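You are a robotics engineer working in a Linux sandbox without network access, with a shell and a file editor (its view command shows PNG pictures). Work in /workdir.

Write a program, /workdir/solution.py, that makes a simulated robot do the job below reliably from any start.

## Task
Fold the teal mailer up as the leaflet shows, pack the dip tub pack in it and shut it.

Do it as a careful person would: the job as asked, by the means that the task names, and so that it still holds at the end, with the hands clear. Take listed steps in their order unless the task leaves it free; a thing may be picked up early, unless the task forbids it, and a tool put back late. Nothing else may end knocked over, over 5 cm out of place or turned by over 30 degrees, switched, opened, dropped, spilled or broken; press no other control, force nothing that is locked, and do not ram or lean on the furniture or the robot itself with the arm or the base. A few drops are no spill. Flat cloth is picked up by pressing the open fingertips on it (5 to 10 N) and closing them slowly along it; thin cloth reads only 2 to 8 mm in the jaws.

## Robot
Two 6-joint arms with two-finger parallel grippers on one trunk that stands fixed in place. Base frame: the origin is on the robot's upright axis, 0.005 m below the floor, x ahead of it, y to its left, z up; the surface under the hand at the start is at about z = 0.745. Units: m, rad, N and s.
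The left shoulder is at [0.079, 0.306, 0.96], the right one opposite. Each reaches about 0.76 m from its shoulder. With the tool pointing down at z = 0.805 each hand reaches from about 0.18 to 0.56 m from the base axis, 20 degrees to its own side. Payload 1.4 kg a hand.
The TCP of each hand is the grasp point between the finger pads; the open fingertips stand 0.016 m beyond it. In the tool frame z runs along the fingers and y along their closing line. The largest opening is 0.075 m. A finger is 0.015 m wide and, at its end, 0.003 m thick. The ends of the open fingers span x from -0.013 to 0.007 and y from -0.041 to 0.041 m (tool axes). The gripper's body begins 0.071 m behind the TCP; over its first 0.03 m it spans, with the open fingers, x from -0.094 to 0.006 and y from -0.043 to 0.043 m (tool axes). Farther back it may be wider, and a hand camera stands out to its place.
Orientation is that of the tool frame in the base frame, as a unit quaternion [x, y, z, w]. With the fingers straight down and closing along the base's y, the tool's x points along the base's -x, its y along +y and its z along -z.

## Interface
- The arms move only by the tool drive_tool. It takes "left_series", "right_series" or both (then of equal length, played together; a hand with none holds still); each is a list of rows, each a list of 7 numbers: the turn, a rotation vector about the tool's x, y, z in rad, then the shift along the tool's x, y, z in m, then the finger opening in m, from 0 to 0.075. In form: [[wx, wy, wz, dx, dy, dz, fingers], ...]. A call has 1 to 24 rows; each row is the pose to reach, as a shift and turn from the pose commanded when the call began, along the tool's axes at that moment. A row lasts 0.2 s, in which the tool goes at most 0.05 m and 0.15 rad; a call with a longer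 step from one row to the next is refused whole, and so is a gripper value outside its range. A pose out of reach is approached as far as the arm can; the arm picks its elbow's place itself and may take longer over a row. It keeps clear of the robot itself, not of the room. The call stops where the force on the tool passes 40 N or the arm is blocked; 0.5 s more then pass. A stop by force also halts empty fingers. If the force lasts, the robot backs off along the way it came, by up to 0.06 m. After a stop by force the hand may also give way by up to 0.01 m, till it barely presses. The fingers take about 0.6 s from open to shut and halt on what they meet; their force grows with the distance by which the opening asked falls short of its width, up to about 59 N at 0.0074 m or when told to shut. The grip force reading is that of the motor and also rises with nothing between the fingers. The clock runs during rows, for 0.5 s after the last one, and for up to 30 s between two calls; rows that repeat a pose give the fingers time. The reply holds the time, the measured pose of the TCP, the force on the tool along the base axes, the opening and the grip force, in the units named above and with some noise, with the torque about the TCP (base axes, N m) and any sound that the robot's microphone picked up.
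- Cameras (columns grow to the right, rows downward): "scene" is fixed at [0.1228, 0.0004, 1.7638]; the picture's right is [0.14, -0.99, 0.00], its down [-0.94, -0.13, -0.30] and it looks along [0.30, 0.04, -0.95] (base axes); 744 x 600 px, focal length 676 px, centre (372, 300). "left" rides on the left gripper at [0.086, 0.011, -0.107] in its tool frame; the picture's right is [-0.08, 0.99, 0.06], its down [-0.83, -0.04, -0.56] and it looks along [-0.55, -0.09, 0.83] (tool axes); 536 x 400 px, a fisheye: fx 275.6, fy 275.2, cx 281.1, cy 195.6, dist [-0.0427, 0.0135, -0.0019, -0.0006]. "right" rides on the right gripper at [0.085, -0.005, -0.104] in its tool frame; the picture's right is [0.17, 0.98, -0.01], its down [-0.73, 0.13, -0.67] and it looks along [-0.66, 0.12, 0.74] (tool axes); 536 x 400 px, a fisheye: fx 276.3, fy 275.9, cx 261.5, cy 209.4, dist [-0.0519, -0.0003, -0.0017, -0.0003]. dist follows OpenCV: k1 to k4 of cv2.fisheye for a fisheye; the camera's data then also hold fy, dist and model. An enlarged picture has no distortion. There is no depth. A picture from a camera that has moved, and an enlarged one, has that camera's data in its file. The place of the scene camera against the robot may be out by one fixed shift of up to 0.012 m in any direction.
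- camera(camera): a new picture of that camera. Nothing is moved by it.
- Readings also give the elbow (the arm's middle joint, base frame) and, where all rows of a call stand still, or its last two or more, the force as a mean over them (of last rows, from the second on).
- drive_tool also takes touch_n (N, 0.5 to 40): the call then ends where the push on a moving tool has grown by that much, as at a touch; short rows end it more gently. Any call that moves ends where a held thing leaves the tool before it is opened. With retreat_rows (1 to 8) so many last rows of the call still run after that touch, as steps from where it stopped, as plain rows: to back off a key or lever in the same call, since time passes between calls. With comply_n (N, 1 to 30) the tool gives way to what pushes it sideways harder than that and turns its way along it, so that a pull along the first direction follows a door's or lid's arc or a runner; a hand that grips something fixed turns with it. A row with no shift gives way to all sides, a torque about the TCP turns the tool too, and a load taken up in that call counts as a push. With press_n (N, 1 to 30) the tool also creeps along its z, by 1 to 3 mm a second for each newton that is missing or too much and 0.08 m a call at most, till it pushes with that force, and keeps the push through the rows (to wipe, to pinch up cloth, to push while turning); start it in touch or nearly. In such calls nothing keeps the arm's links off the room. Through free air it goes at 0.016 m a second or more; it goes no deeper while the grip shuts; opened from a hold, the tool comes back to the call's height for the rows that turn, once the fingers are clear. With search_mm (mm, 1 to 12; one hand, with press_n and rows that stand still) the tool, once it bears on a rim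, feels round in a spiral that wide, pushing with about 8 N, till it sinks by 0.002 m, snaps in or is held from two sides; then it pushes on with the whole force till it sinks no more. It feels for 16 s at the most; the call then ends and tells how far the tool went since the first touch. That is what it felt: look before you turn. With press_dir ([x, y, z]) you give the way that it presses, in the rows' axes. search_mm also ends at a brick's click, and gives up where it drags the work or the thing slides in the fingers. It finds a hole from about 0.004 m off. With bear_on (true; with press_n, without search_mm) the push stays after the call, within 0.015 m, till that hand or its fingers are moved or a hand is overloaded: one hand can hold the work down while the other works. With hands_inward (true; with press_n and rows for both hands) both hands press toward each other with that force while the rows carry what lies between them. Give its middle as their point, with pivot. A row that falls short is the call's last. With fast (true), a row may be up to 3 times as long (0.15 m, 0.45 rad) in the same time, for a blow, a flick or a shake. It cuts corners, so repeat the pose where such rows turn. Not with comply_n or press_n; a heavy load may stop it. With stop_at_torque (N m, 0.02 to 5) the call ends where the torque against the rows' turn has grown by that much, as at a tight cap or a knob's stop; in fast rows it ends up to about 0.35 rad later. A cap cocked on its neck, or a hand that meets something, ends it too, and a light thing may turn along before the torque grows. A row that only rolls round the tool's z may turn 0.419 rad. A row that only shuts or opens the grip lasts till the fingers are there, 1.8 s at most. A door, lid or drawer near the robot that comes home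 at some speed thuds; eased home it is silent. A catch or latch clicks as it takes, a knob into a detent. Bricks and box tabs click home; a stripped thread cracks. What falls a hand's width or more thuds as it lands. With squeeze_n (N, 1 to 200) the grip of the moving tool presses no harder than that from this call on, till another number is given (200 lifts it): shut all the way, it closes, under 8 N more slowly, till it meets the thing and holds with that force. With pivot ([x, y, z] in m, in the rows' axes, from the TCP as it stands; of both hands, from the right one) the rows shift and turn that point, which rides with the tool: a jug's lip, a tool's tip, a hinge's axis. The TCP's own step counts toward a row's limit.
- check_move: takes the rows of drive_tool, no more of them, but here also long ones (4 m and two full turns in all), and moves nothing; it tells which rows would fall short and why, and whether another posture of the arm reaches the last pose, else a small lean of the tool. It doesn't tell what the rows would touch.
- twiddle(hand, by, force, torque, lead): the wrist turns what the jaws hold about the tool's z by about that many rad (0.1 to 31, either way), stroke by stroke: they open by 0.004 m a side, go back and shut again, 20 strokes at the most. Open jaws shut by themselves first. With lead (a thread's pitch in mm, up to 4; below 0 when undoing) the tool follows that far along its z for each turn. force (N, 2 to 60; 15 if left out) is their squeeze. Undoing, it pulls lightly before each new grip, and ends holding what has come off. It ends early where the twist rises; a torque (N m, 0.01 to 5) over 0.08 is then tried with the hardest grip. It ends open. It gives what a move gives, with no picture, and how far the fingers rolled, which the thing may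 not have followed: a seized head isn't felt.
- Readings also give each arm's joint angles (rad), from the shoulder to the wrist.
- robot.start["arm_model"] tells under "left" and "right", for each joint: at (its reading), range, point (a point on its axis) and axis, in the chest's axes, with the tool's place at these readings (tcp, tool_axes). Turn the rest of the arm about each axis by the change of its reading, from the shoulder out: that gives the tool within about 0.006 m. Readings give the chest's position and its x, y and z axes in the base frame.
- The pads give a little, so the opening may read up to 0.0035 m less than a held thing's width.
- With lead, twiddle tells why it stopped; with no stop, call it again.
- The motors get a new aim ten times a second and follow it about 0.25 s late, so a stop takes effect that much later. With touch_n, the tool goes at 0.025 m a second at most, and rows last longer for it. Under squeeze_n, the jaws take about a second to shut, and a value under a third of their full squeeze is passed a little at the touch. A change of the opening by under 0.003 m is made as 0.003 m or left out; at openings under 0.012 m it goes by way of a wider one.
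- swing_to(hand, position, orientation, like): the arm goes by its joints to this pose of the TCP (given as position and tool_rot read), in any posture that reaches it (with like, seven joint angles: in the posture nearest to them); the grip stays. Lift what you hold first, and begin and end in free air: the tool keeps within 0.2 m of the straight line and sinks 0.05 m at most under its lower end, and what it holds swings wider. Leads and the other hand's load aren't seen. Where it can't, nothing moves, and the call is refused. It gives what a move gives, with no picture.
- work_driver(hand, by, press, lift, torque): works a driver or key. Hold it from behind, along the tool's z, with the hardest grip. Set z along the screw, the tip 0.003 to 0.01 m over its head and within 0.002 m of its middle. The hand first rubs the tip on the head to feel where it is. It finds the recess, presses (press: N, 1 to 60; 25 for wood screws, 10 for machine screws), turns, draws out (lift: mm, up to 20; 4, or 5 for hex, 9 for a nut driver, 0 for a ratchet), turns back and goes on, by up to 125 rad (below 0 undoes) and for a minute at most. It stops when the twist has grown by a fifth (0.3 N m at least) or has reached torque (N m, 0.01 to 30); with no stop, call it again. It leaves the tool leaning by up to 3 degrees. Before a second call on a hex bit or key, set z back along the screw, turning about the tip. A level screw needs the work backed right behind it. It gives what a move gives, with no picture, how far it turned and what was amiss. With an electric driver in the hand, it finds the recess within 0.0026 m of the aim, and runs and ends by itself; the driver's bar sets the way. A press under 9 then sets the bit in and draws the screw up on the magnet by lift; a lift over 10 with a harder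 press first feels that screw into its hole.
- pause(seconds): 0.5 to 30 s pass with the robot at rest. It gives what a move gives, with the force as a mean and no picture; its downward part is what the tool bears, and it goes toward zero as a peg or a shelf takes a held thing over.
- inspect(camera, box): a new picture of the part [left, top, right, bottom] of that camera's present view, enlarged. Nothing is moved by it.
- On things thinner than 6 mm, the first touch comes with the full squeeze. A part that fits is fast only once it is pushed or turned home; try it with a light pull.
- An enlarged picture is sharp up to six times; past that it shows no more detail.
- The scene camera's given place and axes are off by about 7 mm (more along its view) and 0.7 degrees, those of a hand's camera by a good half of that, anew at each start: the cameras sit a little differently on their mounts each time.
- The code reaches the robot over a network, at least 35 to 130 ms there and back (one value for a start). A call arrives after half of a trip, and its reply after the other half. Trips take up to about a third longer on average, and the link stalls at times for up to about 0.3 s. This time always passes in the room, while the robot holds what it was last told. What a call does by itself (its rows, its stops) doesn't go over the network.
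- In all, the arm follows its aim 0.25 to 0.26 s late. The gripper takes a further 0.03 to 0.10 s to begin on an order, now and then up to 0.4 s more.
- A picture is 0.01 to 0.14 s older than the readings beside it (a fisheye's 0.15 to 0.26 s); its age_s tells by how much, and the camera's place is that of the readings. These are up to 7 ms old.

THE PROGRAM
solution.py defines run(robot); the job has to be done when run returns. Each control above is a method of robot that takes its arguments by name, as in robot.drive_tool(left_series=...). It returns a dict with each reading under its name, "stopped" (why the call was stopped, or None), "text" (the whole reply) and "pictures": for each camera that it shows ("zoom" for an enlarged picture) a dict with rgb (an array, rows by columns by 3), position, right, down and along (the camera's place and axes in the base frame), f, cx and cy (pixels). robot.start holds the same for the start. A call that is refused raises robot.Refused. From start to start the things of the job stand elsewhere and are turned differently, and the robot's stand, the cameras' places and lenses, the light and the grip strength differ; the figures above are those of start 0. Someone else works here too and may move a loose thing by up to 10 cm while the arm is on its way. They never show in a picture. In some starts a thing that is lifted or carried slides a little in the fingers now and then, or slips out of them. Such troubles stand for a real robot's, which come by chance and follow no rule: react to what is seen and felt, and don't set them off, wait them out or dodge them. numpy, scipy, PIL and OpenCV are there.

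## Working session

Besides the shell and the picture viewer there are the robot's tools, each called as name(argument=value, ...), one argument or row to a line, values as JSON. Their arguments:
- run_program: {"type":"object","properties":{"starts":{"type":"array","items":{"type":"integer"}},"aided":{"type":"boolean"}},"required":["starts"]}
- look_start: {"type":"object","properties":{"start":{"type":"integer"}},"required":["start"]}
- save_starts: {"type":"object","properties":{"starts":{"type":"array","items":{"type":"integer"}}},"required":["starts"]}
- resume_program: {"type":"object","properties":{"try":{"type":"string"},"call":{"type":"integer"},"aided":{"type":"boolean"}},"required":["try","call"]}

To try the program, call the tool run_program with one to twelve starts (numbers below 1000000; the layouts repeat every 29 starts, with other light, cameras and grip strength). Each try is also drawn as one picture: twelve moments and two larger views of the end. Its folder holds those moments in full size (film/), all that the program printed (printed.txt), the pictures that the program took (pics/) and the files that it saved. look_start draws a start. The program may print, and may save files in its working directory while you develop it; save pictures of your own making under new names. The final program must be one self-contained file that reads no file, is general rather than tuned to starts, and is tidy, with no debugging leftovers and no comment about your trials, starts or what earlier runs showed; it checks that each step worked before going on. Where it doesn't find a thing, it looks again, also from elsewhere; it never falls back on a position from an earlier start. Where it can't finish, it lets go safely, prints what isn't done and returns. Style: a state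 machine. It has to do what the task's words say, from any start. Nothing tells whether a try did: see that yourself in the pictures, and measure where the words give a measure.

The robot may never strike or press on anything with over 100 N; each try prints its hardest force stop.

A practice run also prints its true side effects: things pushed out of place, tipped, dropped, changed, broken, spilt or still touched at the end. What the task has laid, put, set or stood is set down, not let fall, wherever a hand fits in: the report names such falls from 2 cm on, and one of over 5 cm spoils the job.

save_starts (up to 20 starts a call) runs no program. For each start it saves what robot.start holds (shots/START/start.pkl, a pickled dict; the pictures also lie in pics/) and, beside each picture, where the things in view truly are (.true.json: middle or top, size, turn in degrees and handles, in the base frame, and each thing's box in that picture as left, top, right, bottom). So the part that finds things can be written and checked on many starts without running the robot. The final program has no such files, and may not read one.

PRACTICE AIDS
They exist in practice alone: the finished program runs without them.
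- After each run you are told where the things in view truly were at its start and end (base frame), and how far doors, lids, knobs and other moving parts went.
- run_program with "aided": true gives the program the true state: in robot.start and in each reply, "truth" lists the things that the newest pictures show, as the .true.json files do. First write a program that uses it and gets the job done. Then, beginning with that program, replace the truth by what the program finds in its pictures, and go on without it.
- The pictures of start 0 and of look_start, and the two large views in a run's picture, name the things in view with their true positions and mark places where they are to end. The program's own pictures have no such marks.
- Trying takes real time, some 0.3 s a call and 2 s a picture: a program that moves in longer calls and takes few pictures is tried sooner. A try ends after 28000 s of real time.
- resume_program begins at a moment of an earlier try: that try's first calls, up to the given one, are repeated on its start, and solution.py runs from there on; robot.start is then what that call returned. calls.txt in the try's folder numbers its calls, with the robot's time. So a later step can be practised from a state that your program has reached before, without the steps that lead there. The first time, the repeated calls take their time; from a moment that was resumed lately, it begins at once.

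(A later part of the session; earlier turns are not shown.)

View /workdir/runs/003_start0/film.png

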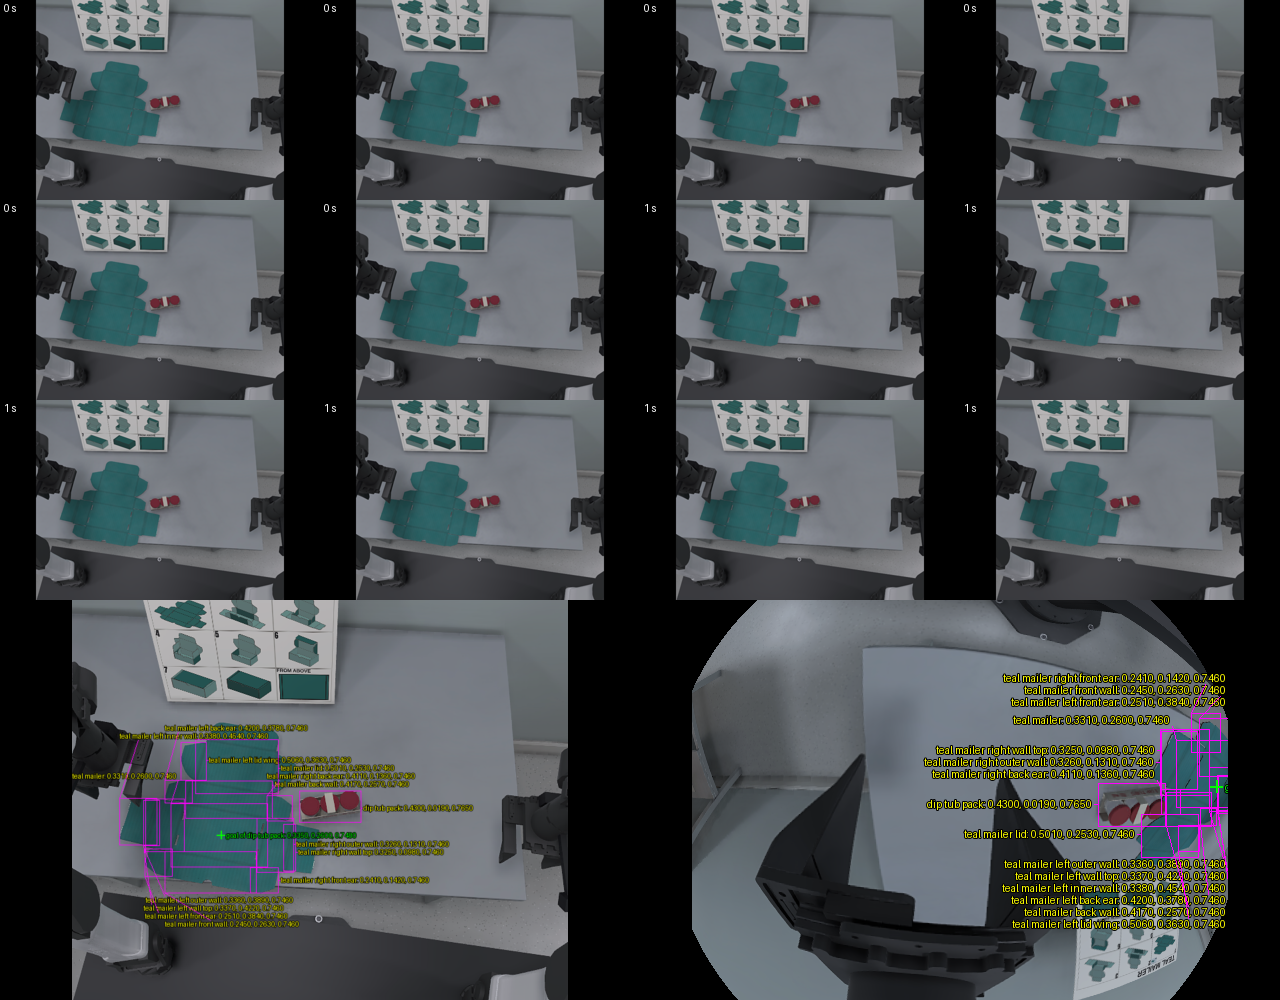

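```bash
cd /workdir; cat > dev/mont.py <<'E'
import sys
from PIL import Image, ImageDraw
def mont(out, files, cols=2, scale=1.0):
    ims=[Image.open(f).convert('RGB') for f in files]
    w=int(max(i.width for i in ims)*scale); h=int(max(i.height for i in ims)*scale)
    rows=(len(ims)+cols-1)//cols
    W=Image.new('RGB',(w*cols,h*rows))
    for j,(im,f) in enumerate(zip(ims,files)):
        im=im.resize((int(im.width*scale),int(im.height*scale)),Image.LANCZOS)
        ImageDraw.Draw(im).text((4,4),f.split('/')[-1],fill=(255,255,0))
        W.paste(im,(w*(j%cols),h*(j//cols)))
    W.save(out,quality=90)
if __name__=='__main__':
    mont(sys.argv[1],sys.argv[4:],int(sys.argv[2]),float(sys.argv[3]))
E
P=runs/003_start0/pics; python3 dev/mont.py view/a.jpg 2 1 $P/006_zoom.png $P/007_zoom.png $P/008_zoom.png $P/009_zoom.png
cat > solution.py <<'E'
def run(robot):
    for i,b in enumerate([[290,0,660,300],[350,0,470,80],[420,35,530,135],[500,55,610,150],[320,35,430,120],[390,80,490,160],[460,105,570,200],[300,85,410,175],[370,135,480,230],[430,185,550,280]]):
        r=robot.inspect(camera='scene',box=b)
E
```

```text
(no output)
```

View /workdir/view/a.jpg

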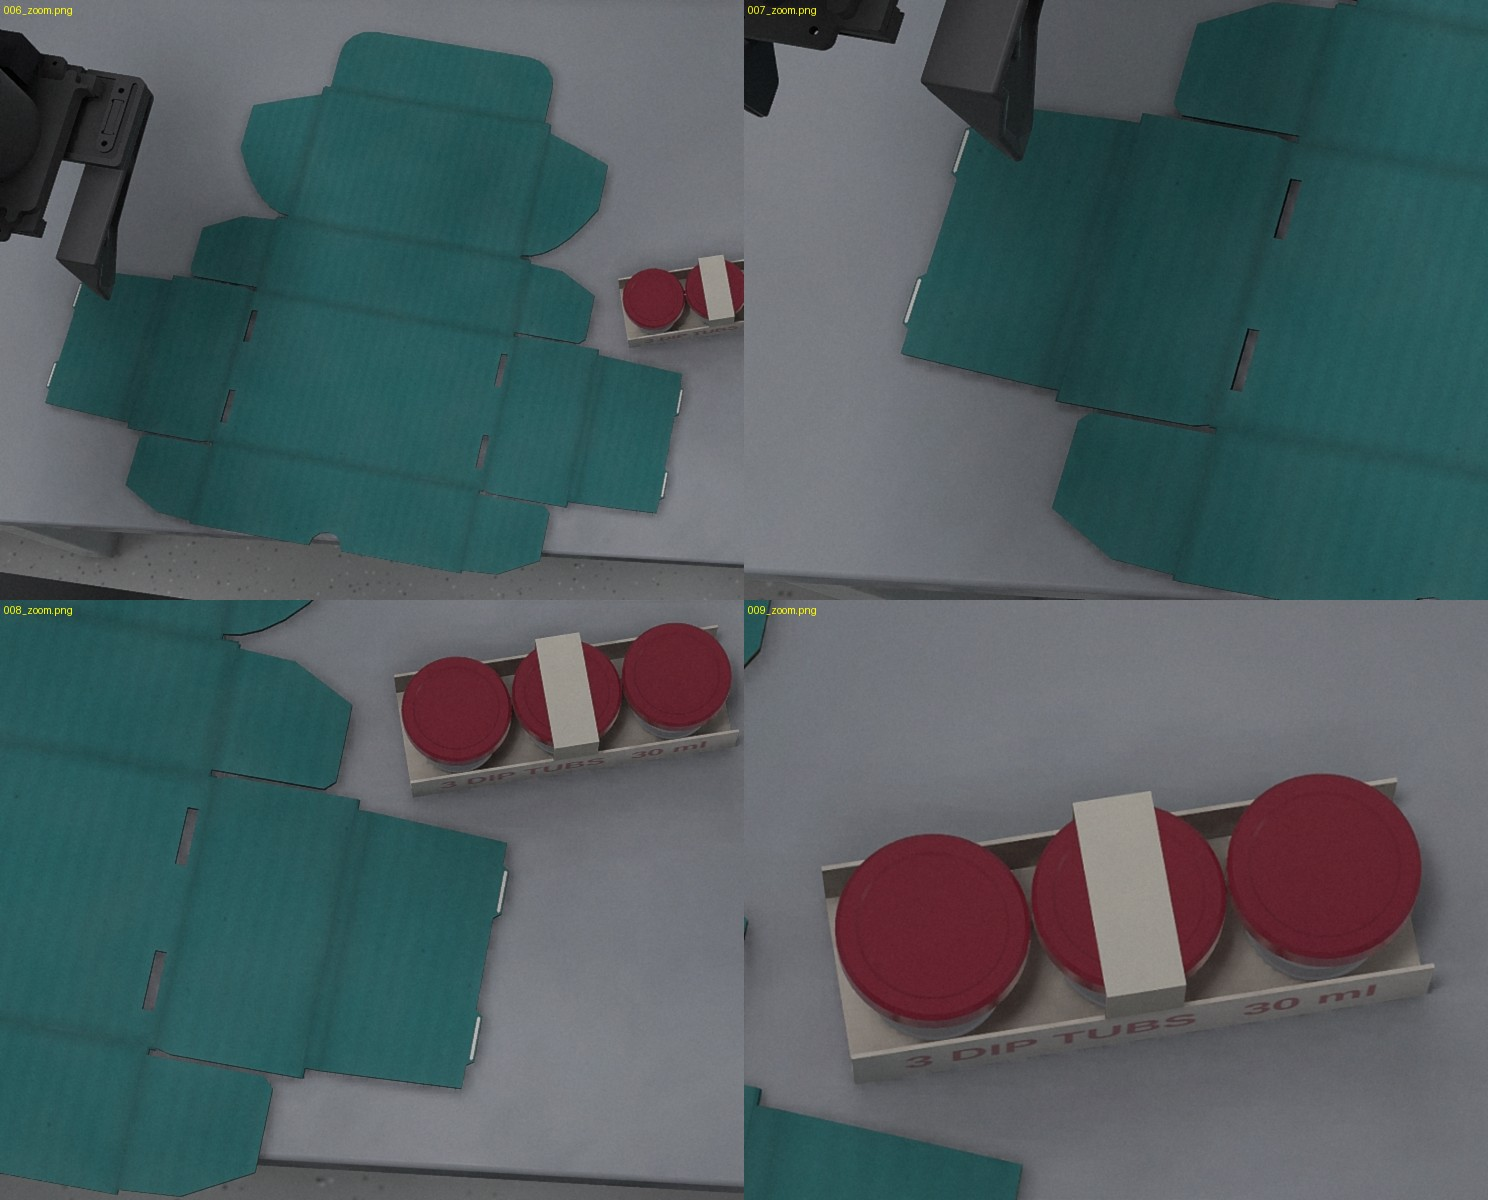

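run_program(
  starts=[3],
)

```text
start 3: the program ran to its end; ended at 1 s after 10 calls; force stops 0; side effects: none; picture: runs/004_start3/film.png
truly, at the start (base frame, m): teal mailer middle [0.477, 0.074, 0.737], turned -62.0 degrees; dip tub pack middle [0.674, -0.263, 0.756], turned -84.0 degrees; teal mailer inside top [0.481, 0.076, 0.739], turned -62.0 degrees; teal mailer left front ear middle [0.342, 0.14, 0.737], turned to -0.0 degrees (shut 90.0, open 0.0); teal mailer left wall top middle [0.397, 0.223, 0.737], turned to 0.0 degrees (shut 90.0, open 0.0); teal mailer left outer wall middle [0.414, 0.192, 0.737], turned to -0.0 degrees (shut 90.0, open 0.0); teal mailer left inner wall middle [0.38, 0.254, 0.737], turned to 0.0 degrees (shut 90.0, open 0.0); teal mailer front wall middle [0.399, 0.032, 0.737], turned to 0.0 degrees (shut 90.0, open 0.0); teal mailer left back ear middle [0.496, 0.224, 0.737], turned to 0.0 degrees (shut 90.0, open 0.0); teal mailer back wall middle [0.556, 0.117, 0.737], turned to -0.0 degrees (shut 90.0, open 0.0); teal mailer right front ear middle [0.458, -0.075, 0.737], turned to -0.0 degrees (shut 90.0, open 0.0); teal mailer left lid wing middle [0.58, 0.259, 0.737], turned to 0.0 degrees (shut 90.0, open 0.0); teal mailer right outer wall middle [0.541, -0.043, 0.737], turned to -0.0 degrees (shut 90.0, open 0.0); teal mailer lid middle [0.633, 0.159, 0.737], turned to -0.0 degrees (shut 90.0, open 0.0); teal mailer right wall top middle [0.558, -0.074, 0.737], turned to 0.0 degrees (shut 90.0, open 0.0); teal mailer right back ear middle [0.613, 0.009, 0.737], turned to 0.0 degrees (shut 90.0, open 0.0)
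truly, at the end (base frame, m): teal mailer middle [0.477, 0.074, 0.737], turned -62.0 degrees; dip tub pack middle [0.674, -0.263, 0.756], turned -84.0 degrees; teal mailer inside top [0.481, 0.076, 0.739], turned -62.0 degrees; teal mailer left front ear middle [0.342, 0.14, 0.737], turned to -0.0 degrees (shut 90.0, open 0.0); teal mailer left wall top middle [0.397, 0.223, 0.737], turned to 0.0 degrees (shut 90.0, open 0.0); teal mailer left outer wall middle [0.414, 0.192, 0.737], turned to -0.0 degrees (shut 90.0, open 0.0); teal mailer left inner wall middle [0.38, 0.254, 0.737], turned to 0.0 degrees (shut 90.0, open 0.0); teal mailer front wall middle [0.399, 0.032, 0.737], turned to 0.0 degrees (shut 90.0, open 0.0); teal mailer left back ear middle [0.496, 0.224, 0.737], turned to 0.0 degrees (shut 90.0, open 0.0); teal mailer back wall middle [0.556, 0.117, 0.737], turned to -0.0 degrees (shut 90.0, open 0.0); teal mailer right front ear middle [0.458, -0.075, 0.737], turned to -0.0 degrees (shut 90.0, open 0.0); teal mailer left lid wing middle [0.58, 0.259, 0.737], turned to 0.0 degrees (shut 90.0, open 0.0); teal mailer right outer wall middle [0.541, -0.043, 0.737], turned to -0.0 degrees (shut 90.0, open 0.0); teal mailer lid middle [0.633, 0.159, 0.737], turned to -0.0 degrees (shut 90.0, open 0.0); teal mailer right wall top middle [0.558, -0.074, 0.737], turned to 0.0 degrees (shut 90.0, open 0.0); teal mailer right back ear middle [0.613, 0.009, 0.737], turned to 0.0 degrees (shut 90.0, open 0.0)
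truly, parts that move: teal mailer left front ear turns from 90 (shut) to 0 (open) degrees: -0 at the start, -0 to -0 on the way, -0 at the end; teal mailer left wall top turns from 90 (shut) to 0 (open) degrees: 0 at the start, 0 to 0 on the way, 0 at the end; teal mailer left outer wall turns from 90 (shut) to 0 (open) degrees: -0 at the start, -0 to -0 on the way, -0 at the end; teal mailer left inner wall turns from 90 (shut) to 0 (open) degrees: 0 at the start, 0 to 0 on the way, 0 at the end; teal mailer front wall turns from 90 (shut) to 0 (open) degrees: 0 at the start, 0 to 0 on the way, 0 at the end; teal mailer left back ear turns from 90 (shut) to 0 (open) degrees: 0 at the start, 0 to 0 on the way, 0 at the end; teal mailer back wall turns from 90 (shut) to 0 (open) degrees: -0 at the start, -0 to -0 on the way, -0 at the end; teal mailer right front ear turns from 90 (shut) to 0 (open) degrees: -0 at the start, -0 to -0 on the way, -0 at the end
```

```bash
cd /workdir; cat > /tmp/a.py <<'E'
import cv2, json, numpy as np
P='runs/004_start3/pics/'
# rectify the leaflet from zooms
cam0=json.load(open(P+'000_scene.json'))
src=np.float32([[372,-28],[634,130],[533,297],[313,131]])
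W,H=1800,1500
dst=np.float32([[0,0],[W,0],[W,H],[0,H]])
Hm=cv2.getPerspectiveTransform(dst,src)
out=np.zeros((H,W,3),np.uint8)
for i in range(1,11):
    c=json.load(open(P+f'{i:03d}_zoom.json')); im=cv2.imread(P+f'{i:03d}_zoom.png')
    s=c['f']/cam0['f']
    A=np.array([[s,0,c['cx']-s*cam0['cx']],[0,s,c['cy']-s*cam0['cy']],[0,0,1]])
    w=cv2.warpPerspective(im,A@Hm,(W,H),flags=cv2.WARP_INVERSE_MAP|cv2.INTER_CUBIC)
    m=cv2.warpPerspective(np.ones(im.shape[:2],np.uint8),A@Hm,(W,H),flags=cv2.WARP_INVERSE_MAP|cv2.INTER_NEAREST)
    m=cv2.erode(m,np.ones((7,7),np.uint8))
    out[m>0]=w[m>0]
cv2.imwrite('view/a.jpg',np.clip(out*1.4,0,255))
E
python3 /tmp/a.py
```

```text
[ WARN:0@0.704] global loadsave.cpp:1063 imwrite_ Unsupported depth image for selected encoder is fallbacked to CV_8U.
```

View /workdir/view/a.jpg

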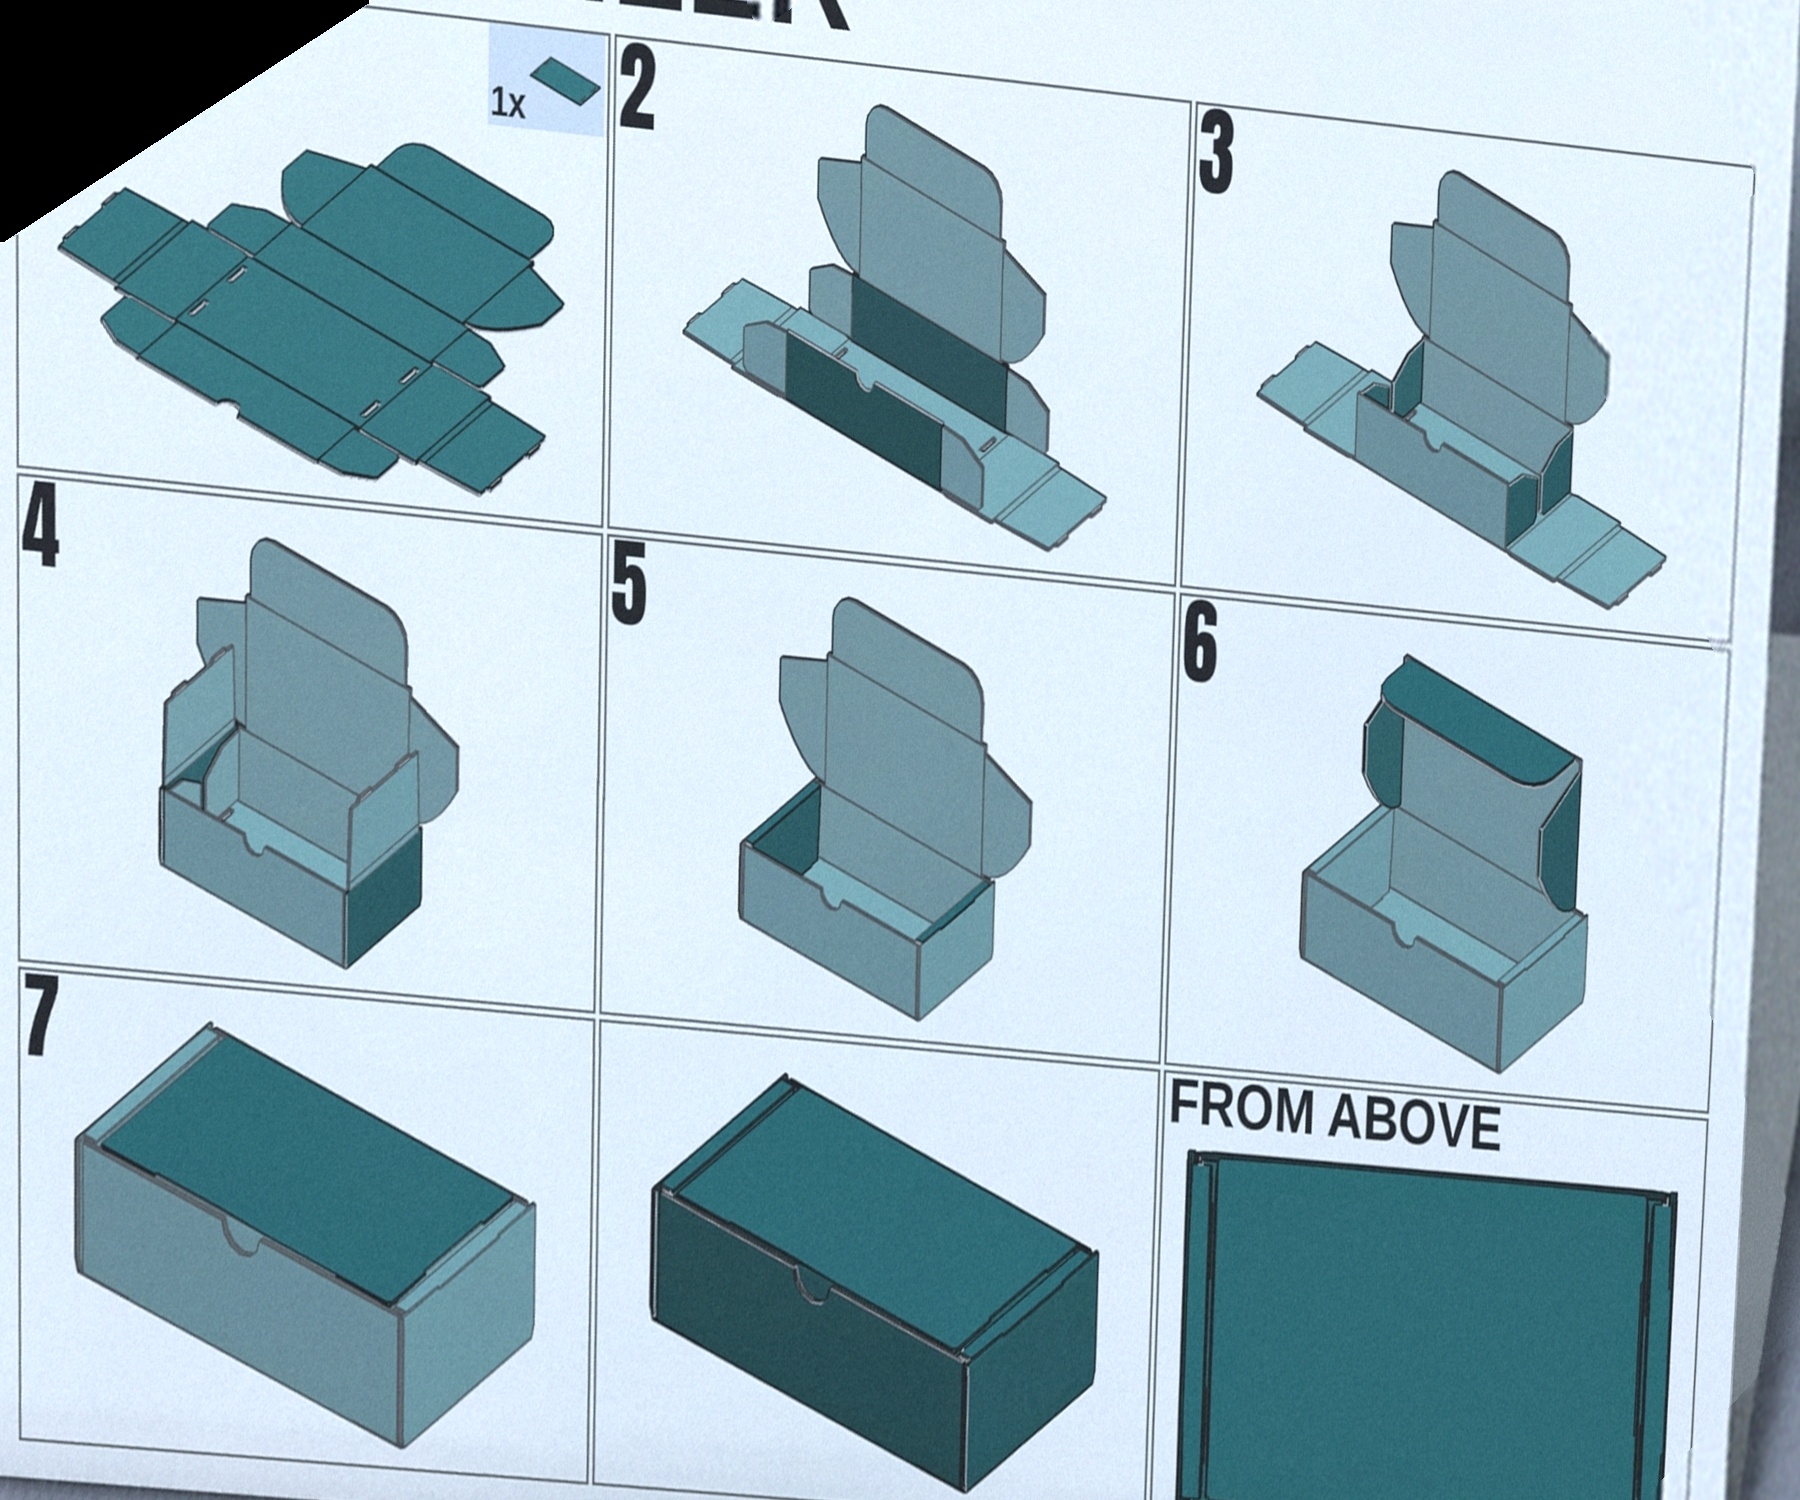

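```bash
cd /workdir; python3 -m pip list 2>/dev/null | head -40; which gcc g++ cc; python3 --version; cat > /tmp/a.py <<'E'
import pickle,json,numpy as np
np.set_printoptions(precision=3,suppress=True,linewidth=200)
for i in range(29):
    T={}
    for c in ['scene','left','right']:
        for t in json.load(open(f'shots/{i}/pics/000_{c}.true.json'))['things']: T[t['name'].replace('teal mailer ','')]=t
    m=T['teal mailer']; c=np.array(m['centre'])
    s=pickle.load(open(f'shots/{i}/start.pkl','rb'))
    d=lambda a,k,b,l: np.linalg.norm(np.array(T[a][k])-np.array(T[b][l])) if a in T and b in T else np.nan
    sc=s['pictures']['scene']
    print(i,m['size'][:2],'H %.4f %.4f top %.4f'%(d('left outer wall','pivot','left wall top','pivot'),d('back wall','pivot','lid','pivot'),d('left inner wall','pivot','left wall top','pivot')), sc['position'],sc['f'],sc['rgb'].shape[:2],s['pictures']['left']['rgb'].shape[:2],np.array(s['left_position']),np.array(s['right_position']),s['chest position'],s['arm_model']['left']['point'][0])
E
python3 /tmp/a.py
```

```text
Python 3.13.15
0 [0.199, 0.113] H 0.0590 0.0590 top 0.0060 [0.123 0.    1.764] 676.5 (600, 744) (400, 536) [0.317 0.389 1.008] [ 0.316 -0.347  0.952] [0.0, 0.0002, 0.9598] [0.06, 0.3, -0.0409]
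1 [0.192, 0.102] H 0.0541 0.0541 top 0.0061 [ 0.099 -0.099  1.808] 680.4 (600, 744) (400, 536) [0.292 0.16  1.006] [ 0.265 -0.458  1.001] [-0.0, 0.0002, 0.96] [0.06, 0.3, -0.0409]
2 [0.207, 0.113] H 0.0534 0.0536 top 0.0073 [0.33  0.289 1.78 ] 668.7 (600, 744) (400, 536) [0.341 0.197 0.945] [ 0.361 -0.475  0.948] [-0.0001, 0.0001, 0.9601] [0.06, 0.3, -0.0409]
3 [0.201, 0.114] H 0.0649 0.0644 top 0.0067 [ 0.304 -0.221  1.78 ] 786.4 (600, 744) (400, 536) [0.297 0.155 0.996] [ 0.261 -0.469  0.999] [0.0, -0.0, 0.9598] [0.06, 0.3, -0.0409]
4 [0.201, 0.117] H 0.0548 nan top 0.0073 [-0.004 -0.025  2.055] 824.2 (600, 744) (400, 536) [0.337 0.208 0.942] [ 0.327 -0.067  0.942] [-0.0, 0.0, 0.9601] [0.06, 0.3, -0.0409]
5 [0.201, 0.112] H 0.0574 0.0584 top 0.0071 [ 0.098 -0.144  1.762] 663.2 (600, 744) (400, 536) [0.307 0.246 1.008] [ 0.3   -0.394  0.957] [-0.0, 0.0, 0.9599] [0.06, 0.3, -0.0409]
6 [0.185, 0.111] H 0.0534 0.0534 top 0.0072 [ 0.101 -0.293  1.741] 731.9 (600, 744) (400, 536) [0.262 0.075 0.991] [ 0.238 -0.49   1.   ] [-0.0, 0.0002, 0.9599] [0.06, 0.3, -0.0409]
7 [0.202, 0.11] H 0.0610 0.0600 top 0.0060 [0.269 0.373 1.761] 666.5 (600, 744) (400, 536) [0.268 0.291 0.979] [ 0.309 -0.371  0.948] [-0.0, 0.0, 0.96] [0.06, 0.3, -0.0409]
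8 [0.195, 0.1] H 0.0539 nan top 0.0058 [ 0.261 -0.088  1.84 ] 489.0 (600, 744) (400, 536) [0.253 0.306 0.997] [ 0.31  -0.37   0.957] [0.0001, -0.0001, 0.96] [0.06, 0.3, -0.0409]
9 [0.196, 0.109] H 0.0639 nan top 0.0063 [0.294 0.264 1.761] 603.7 (600, 744) (400, 536) [0.277 0.185 1.008] [ 0.313 -0.108  0.954] [-0.0002, 0.0001, 0.9599] [0.06, 0.3, -0.0409]
10 [0.197, 0.111] H 0.0573 nan top 0.0064 [0.095 0.677 1.819] 824.2 (600, 744) (400, 536) [0.293 0.16  1.004] [ 0.269 -0.072  1.021] [-0.0002, -0.0001, 0.9601] [0.06, 0.3, -0.0409]
11 [0.202, 0.11] H 0.0650 0.0640 top nan [ 0.153 -0.092  1.699] 584.2 (600, 744) (400, 536) [0.301 0.145 0.962] [ 0.317 -0.096  0.94 ] [0.0002, 0.0, 0.96] [0.06, 0.3, -0.0409]
12 [0.188, 0.109] H 0.0551 nan top 0.0060 [ 0.299 -0.277  1.78 ] 824.2 (600, 744) (400, 536) [0.306 0.253 0.971] [ 0.294 -0.414  0.948] [-0.0001, -0.0001, 0.9601] [0.06, 0.3, -0.0409]
13 [0.199, 0.117] H 0.0561 0.0550 top 0.0070 [ 0.086 -0.148  1.789] 648.9 (600, 744) (400, 536) [0.286 0.275 1.004] [ 0.391 -0.41   0.939] [-0.0, -0.0, 0.96] [0.06, 0.3, -0.0409]
14 [0.203, 0.108] H 0.0610 0.0612 top 0.0061 [ 0.305 -0.065  1.808] 478.4 (600, 744) (400, 536) [0.281 0.277 0.953] [ 0.3   -0.394  0.95 ] [-0.0, 0.0, 0.9601] [0.06, 0.3, -0.0409]
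15 [0.206, 0.109] H 0.0542 0.0533 top 0.0071 [0.222 0.083 1.802] 554.8 (600, 744) (400, 536) [0.318 0.334 1.002] [ 0.301 -0.391  0.95 ] [0.0, -0.0001, 0.9599] [0.06, 0.3, -0.0409]
16 [0.195, 0.119] H 0.0573 0.0572 top 0.0070 [ 0.263 -0.037  1.736] 499.1 (600, 744) (400, 536) [0.347 0.189 0.941] [ 0.264 -0.063  0.98 ] [0.0002, 0.0001, 0.9599] [0.06, 0.3, -0.0409]
17 [0.209, 0.106] H 0.0592 0.0592 top 0.0067 [ 0.16  -0.27   1.855] 703.5 (600, 744) (400, 536) [0.359 0.166 0.952] [ 0.317 -0.531  0.952] [0.0002, -0.0001, 0.9601] [0.06, 0.3, -0.0409]
18 [0.195, 0.113] H 0.0546 0.0554 top 0.0071 [ 0.115 -0.18   2.025] 824.2 (600, 744) (400, 536) [0.372 0.205 0.953] [ 0.307 -0.124  1.002] [-0.0, -0.0, 0.9601] [0.06, 0.3, -0.0409]
19 [0.207, 0.107] H 0.0561 0.0561 top 0.0060 [ 0.062 -0.159  1.734] 755.0 (600, 744) (400, 536) [0.327 0.299 0.956] [ 0.309 -0.374  0.953] [-0.0001, 0.0, 0.9599] [0.06, 0.3, -0.0409]
20 [0.19, 0.112] H 0.0574 0.0574 top 0.0071 [ 0.279 -0.173  1.756] 460.5 (600, 744) (400, 536) [0.322 0.23  0.983] [ 0.296 -0.404  0.988] [-0.0001, 0.0001, 0.9599] [0.06, 0.3, -0.0409]
21 [0.19, 0.119] H 0.0609 nan top 0.0067 [ 0.286 -0.21   1.78 ] 757.1 (600, 744) (400, 536) [0.361 0.274 0.948] [ 0.364 -0.469  0.948] [0.0001, -0.0, 0.9599] [0.06, 0.3, -0.0409]
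22 [0.188, 0.111] H nan 0.0547 top nan [0.051 0.795 1.486] 768.4 (600, 744) (400, 536) [0.26  0.296 0.995] [0.269 0.035 0.949] [0.0002, -0.0001, 0.9599] [0.06, 0.3, -0.0409]
23 [0.186, 0.098] H 0.0570 nan top 0.0070 [ 0.227 -0.076  1.69 ] 824.2 (600, 744) (400, 536) [0.355 0.173 0.948] [ 0.311 -0.118  0.972] [0.0001, -0.0002, 0.9599] [0.06, 0.3, -0.0409]
24 [0.207, 0.115] H 0.0585 0.0575 top 0.0071 [0.29  0.044 1.801] 602.6 (600, 744) (400, 536) [0.337 0.508 0.949] [ 0.349 -0.184  0.947] [-0.0001, -0.0001, 0.9601] [0.06, 0.3, -0.0409]
25 [0.194, 0.101] H 0.0536 0.0536 top 0.0071 [ 0.105 -0.081  1.765] 751.4 (600, 744) (400, 536) [0.277 0.347 0.986] [ 0.395 -0.407  0.937] [0.0003, 0.0001, 0.96] [0.06, 0.3, -0.0409]
26 [0.201, 0.111] H 0.0560 0.0560 top 0.0070 [ 0.121 -0.064  1.767] 691.9 (600, 744) (400, 536) [0.316 0.341 0.955] [ 0.303 -0.388  0.953] [-0.0, 0.0001, 0.9602] [0.06, 0.3, -0.0409]
27 [0.205, 0.1] H 0.0530 0.0539 top 0.0071 [0.074 0.991 1.552] 824.2 (600, 744) (400, 536) [0.326 0.223 0.95 ] [ 0.367 -0.46   0.951] [0.0001, 0.0002, 0.96] [0.06, 0.3, -0.0409]
28 [0.194, 0.109] H 0.0543 0.0534 top 0.0063 [ 0.283 -0.147  1.765] 714.4 (600, 744) (400, 536) [0.326 0.225 0.948] [ 0.281 -0.435  0.969] [0.0001, -0.0002, 0.96] [0.06, 0.3, -0.0409]which: no gcc in (/usr/local/sbin:/usr/local/bin:/usr/sbin:/usr/bin:/sbin:/bin)
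which: no g++ in (/usr/local/sbin:/usr/local/bin:/usr/sbin:/usr/bin:/sbin:/bin)
which: no cc in (/usr/local/sbin:/usr/local/bin:/usr/sbin:/usr/bin:/sbin:/bin)
```

View /workdir/view/all1.jpg

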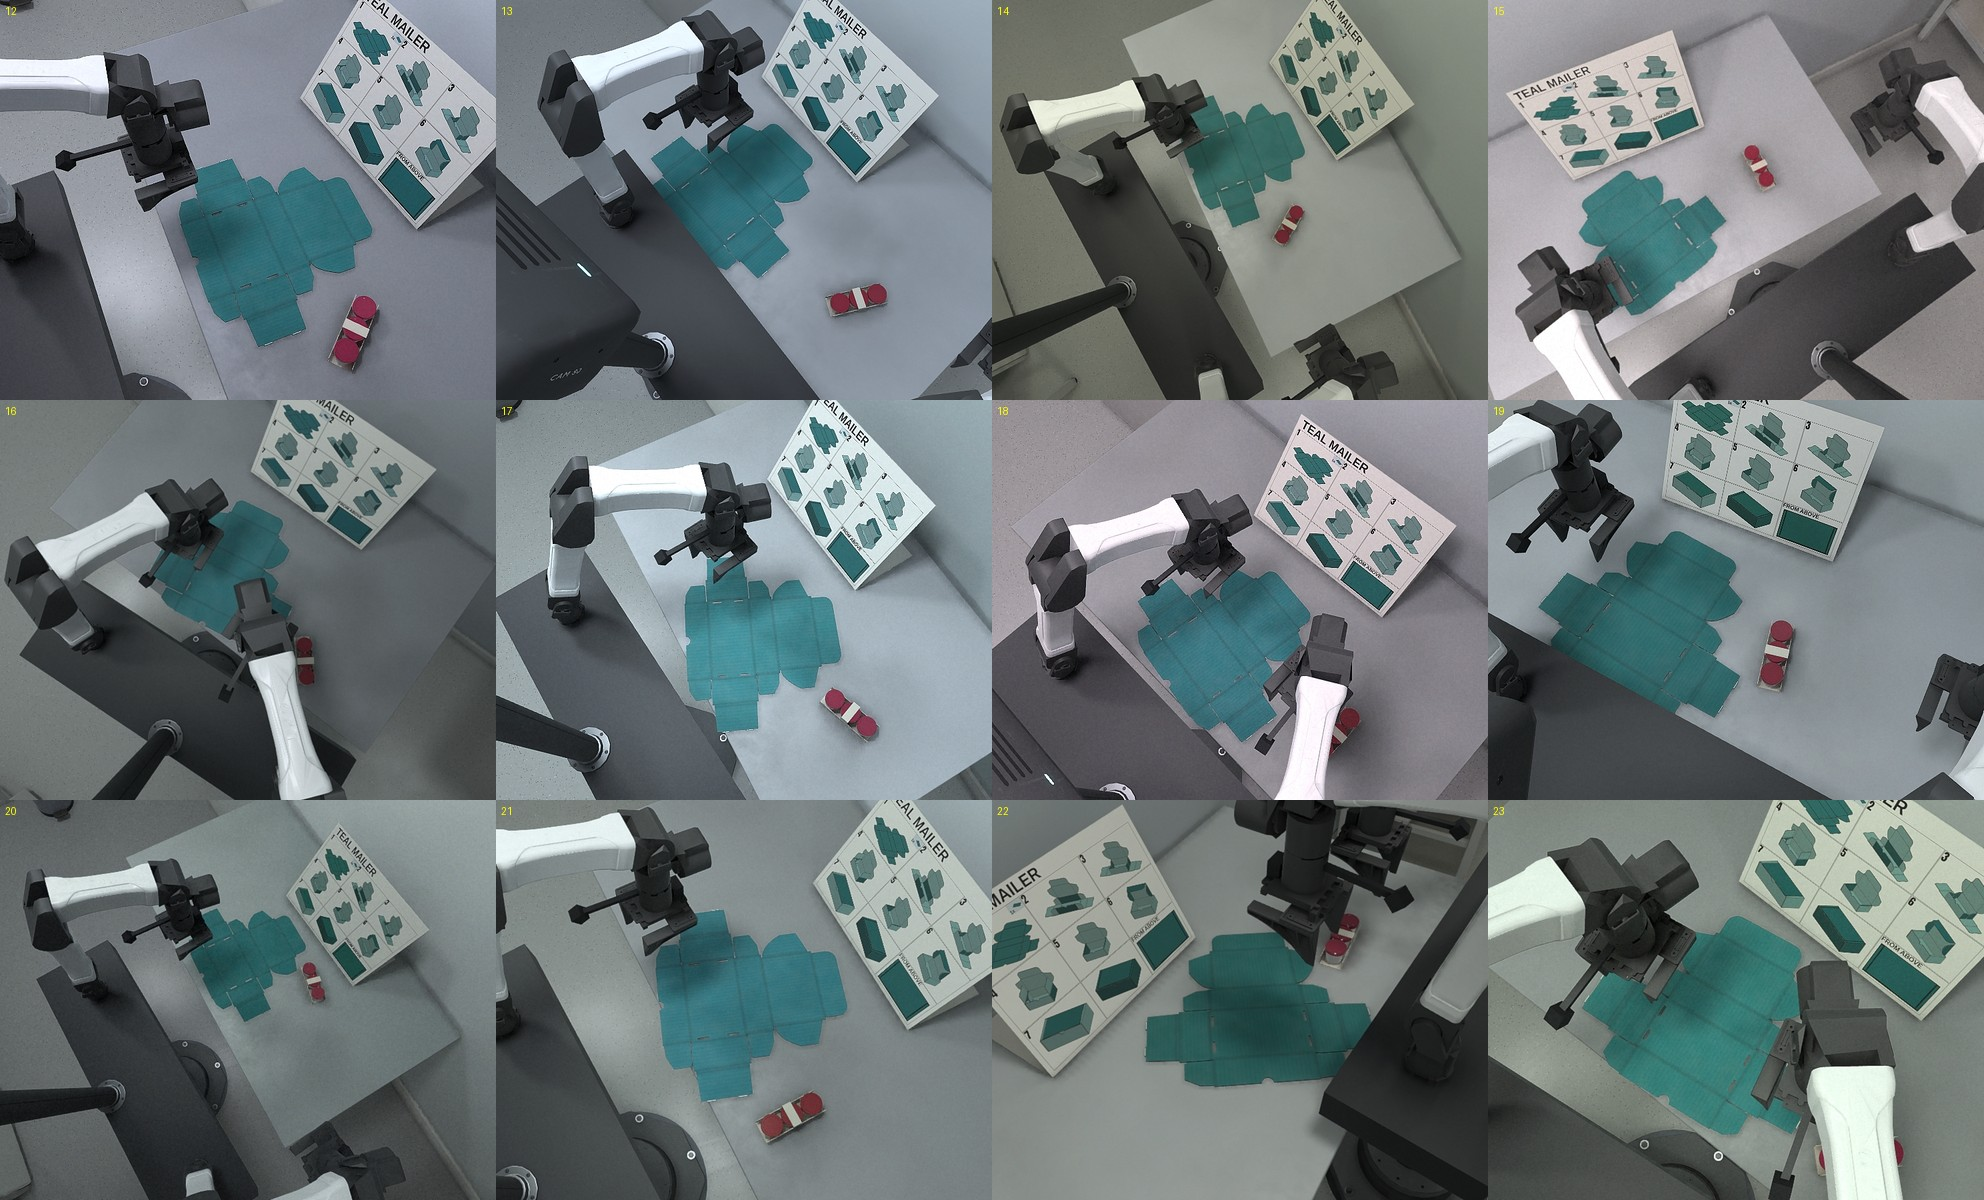

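```bash
cd /workdir
cat > dev/base.py <<'E'
import pickle
import numpy as np
import cv2
from scipy.spatial.transform import Rotation as Rot
np.set_printoptions(precision=4, suppress=True, linewidth=200)
SIDES = ('left', 'right')

def unit(v):
    v = np.asarray(v, float)
    return v / np.linalg.norm(v)

def rotv(v):
    return Rot.from_rotvec(v).as_matrix()

def logR(R):
    return Rot.from_matrix(R).as_rotvec()

def tool_frame(z, x):
    z = unit(z)
    x = unit(np.asarray(x, float) - z * np.dot(x, z))
    return np.column_stack([x, np.cross(z, x), z])

class Bot:
    def __init__(self, robot):
        self.robot = robot
        self.r = robot.start
        self.cmd = {s: list(self.pose(s)) + [float(np.clip(self.r[s + '_grip_width'], 0, 0.075))] for s in SIDES}
        self.log = []
    def pose(self, s):
        return np.array(self.r[s + '_position']), Rot.from_quat(self.r[s + '_tool_rot']).as_matrix()
    def rows(self, s, poses):
        p0, R0, _ = self.cmd[s]
        return [[*map(float, logR(R0.T @ R)), *map(float, R0.T @ (p - p0)), float(g)] for p, R, g in poses]
    def play(self, paths, **kw):
        n = max(len(v) for v in paths.values())
        paths = {s: list(v) + [v[-1]] * (n - len(v)) for s, v in paths.items()}
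        for i in range(0, n, 24):
            a = {s + '_series': self.rows(s, v[i:i + 24]) for s, v in paths.items()}
            self.r = self.robot.drive_tool(**a, **kw)
            for s, v in paths.items():
                self.cmd[s] = list(v[i:i + 24][-1])
            if self.r['stopped']:
                print('STOP', self.r['stopped'])
                for s in paths:
                    self.cmd[s][:2] = self.pose(s)
                break
        return self.r
    def line(self, a, b, step=0.04, turn=0.13, n=None):
        w = logR(a[1].T @ b[1])
        n = n or int(max(1, np.ceil(np.linalg.norm(np.array(b[0]) - a[0]) / step), np.ceil(np.linalg.norm(w) / turn)))
        return [(a[0] + (np.array(b[0]) - a[0]) * t, a[1] @ rotv(w * t), b[2]) for t in np.arange(1, n + 1) / n]
    def go(self, step=0.04, kw={}, **goals):
        paths = {}
        for s, g in goals.items():
            g = g if isinstance(g, list) else [g]
            cur = self.cmd[s]; paths[s] = []
            for w in g:
                w = [cur[i] if w[i] is None else w[i] for i in range(3)]
                w[0] = np.array(w[0], float)
                paths[s] += self.line(cur, w, step); cur = w
        return self.play(paths, **kw)
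    def show(self, s, tag=''):
        p, R = self.pose(s)
        print(tag, s[0], 'p', p, 'err', ((p - self.cmd[s][0]) * 1000).round(1), np.degrees(logR(R @ self.cmd[s][1].T)).round(1), 'F', self.r[s + '_force'], 'g', self.r[s + '_grip_width'])
    def pic(self, cam, box=None, tag=''):
        r = self.robot.camera(camera=cam) if box is None else self.robot.inspect(camera=cam, box=[int(b) for b in box])
        pic = r['pictures'][cam if box is None else 'zoom']
        self.log.append(dict(tag=tag, cam=cam, pic=pic, truth=r.get('truth'), cmd={s: list(v) for s, v in self.cmd.items()}, r={k: v for k, v in self.r.items() if k not in ('pictures', 'text', 'truth')}))
        return r
    def save(self):
        pickle.dump(self.log, open('log.pkl', 'wb'))
E
cat > dev/e1.py <<'E'
def run(robot):
    b = Bot(robot)
    D = tool_frame([0,0,-1],[-1,0,0])
    r = b.go(left=([0.25,0.45,0.97],D,0.075), right=([0.25,-0.4,0.97],D,0.075))
    print(r['text'], r.keys(), r['pictures'].keys())
    b.show('left'); b.show('right')
    r = b.pic('scene'); print(r['text'], r.keys())
    b.pic('scene',[120,200,420,450])
    print(robot.check_move(left_series=[[0,0,0,-0.6,0,0,0.05]]))
    for s, sg in (('left',1),('right',-1)):
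        for p, z, x, g in [([0.33,0.08,0.95],[0,0,-1],[-1,0,0],0.075),([0.33,0.08,0.85],[0,0,-1],[-1,0,0],0.04),([0.30,0.08,0.80],[0,0,-1],[-1,0,0],0.0),
                        ([0.30,0.08,0.80],[0,0,-1],[0,sg,0],0.0),([0.30,0.08,0.85],[0,-sg*0.7,-0.7],[0,sg,0],0.02),([0.30,0.08,0.85],[0.7,0,-0.7],[-1,0,0],0.075),([0.45,0.08,0.85],[0.3,-sg*0.3,-0.9],[-1,sg,0],0.075)]:
            b.go(**{s:(p,tool_frame(z,x),g)}); b.show(s)
            b.go(**{s:(None,None,None)}); b.show(s)
            b.pic(s); b.pic('scene',[100,150,460,450])
        b.go(**{s:([0.25,0.42*sg,0.97],D,0.075)})
    b.save()
E
cat dev/base.py dev/e1.py > solution.py
```

```text
(no output)
```

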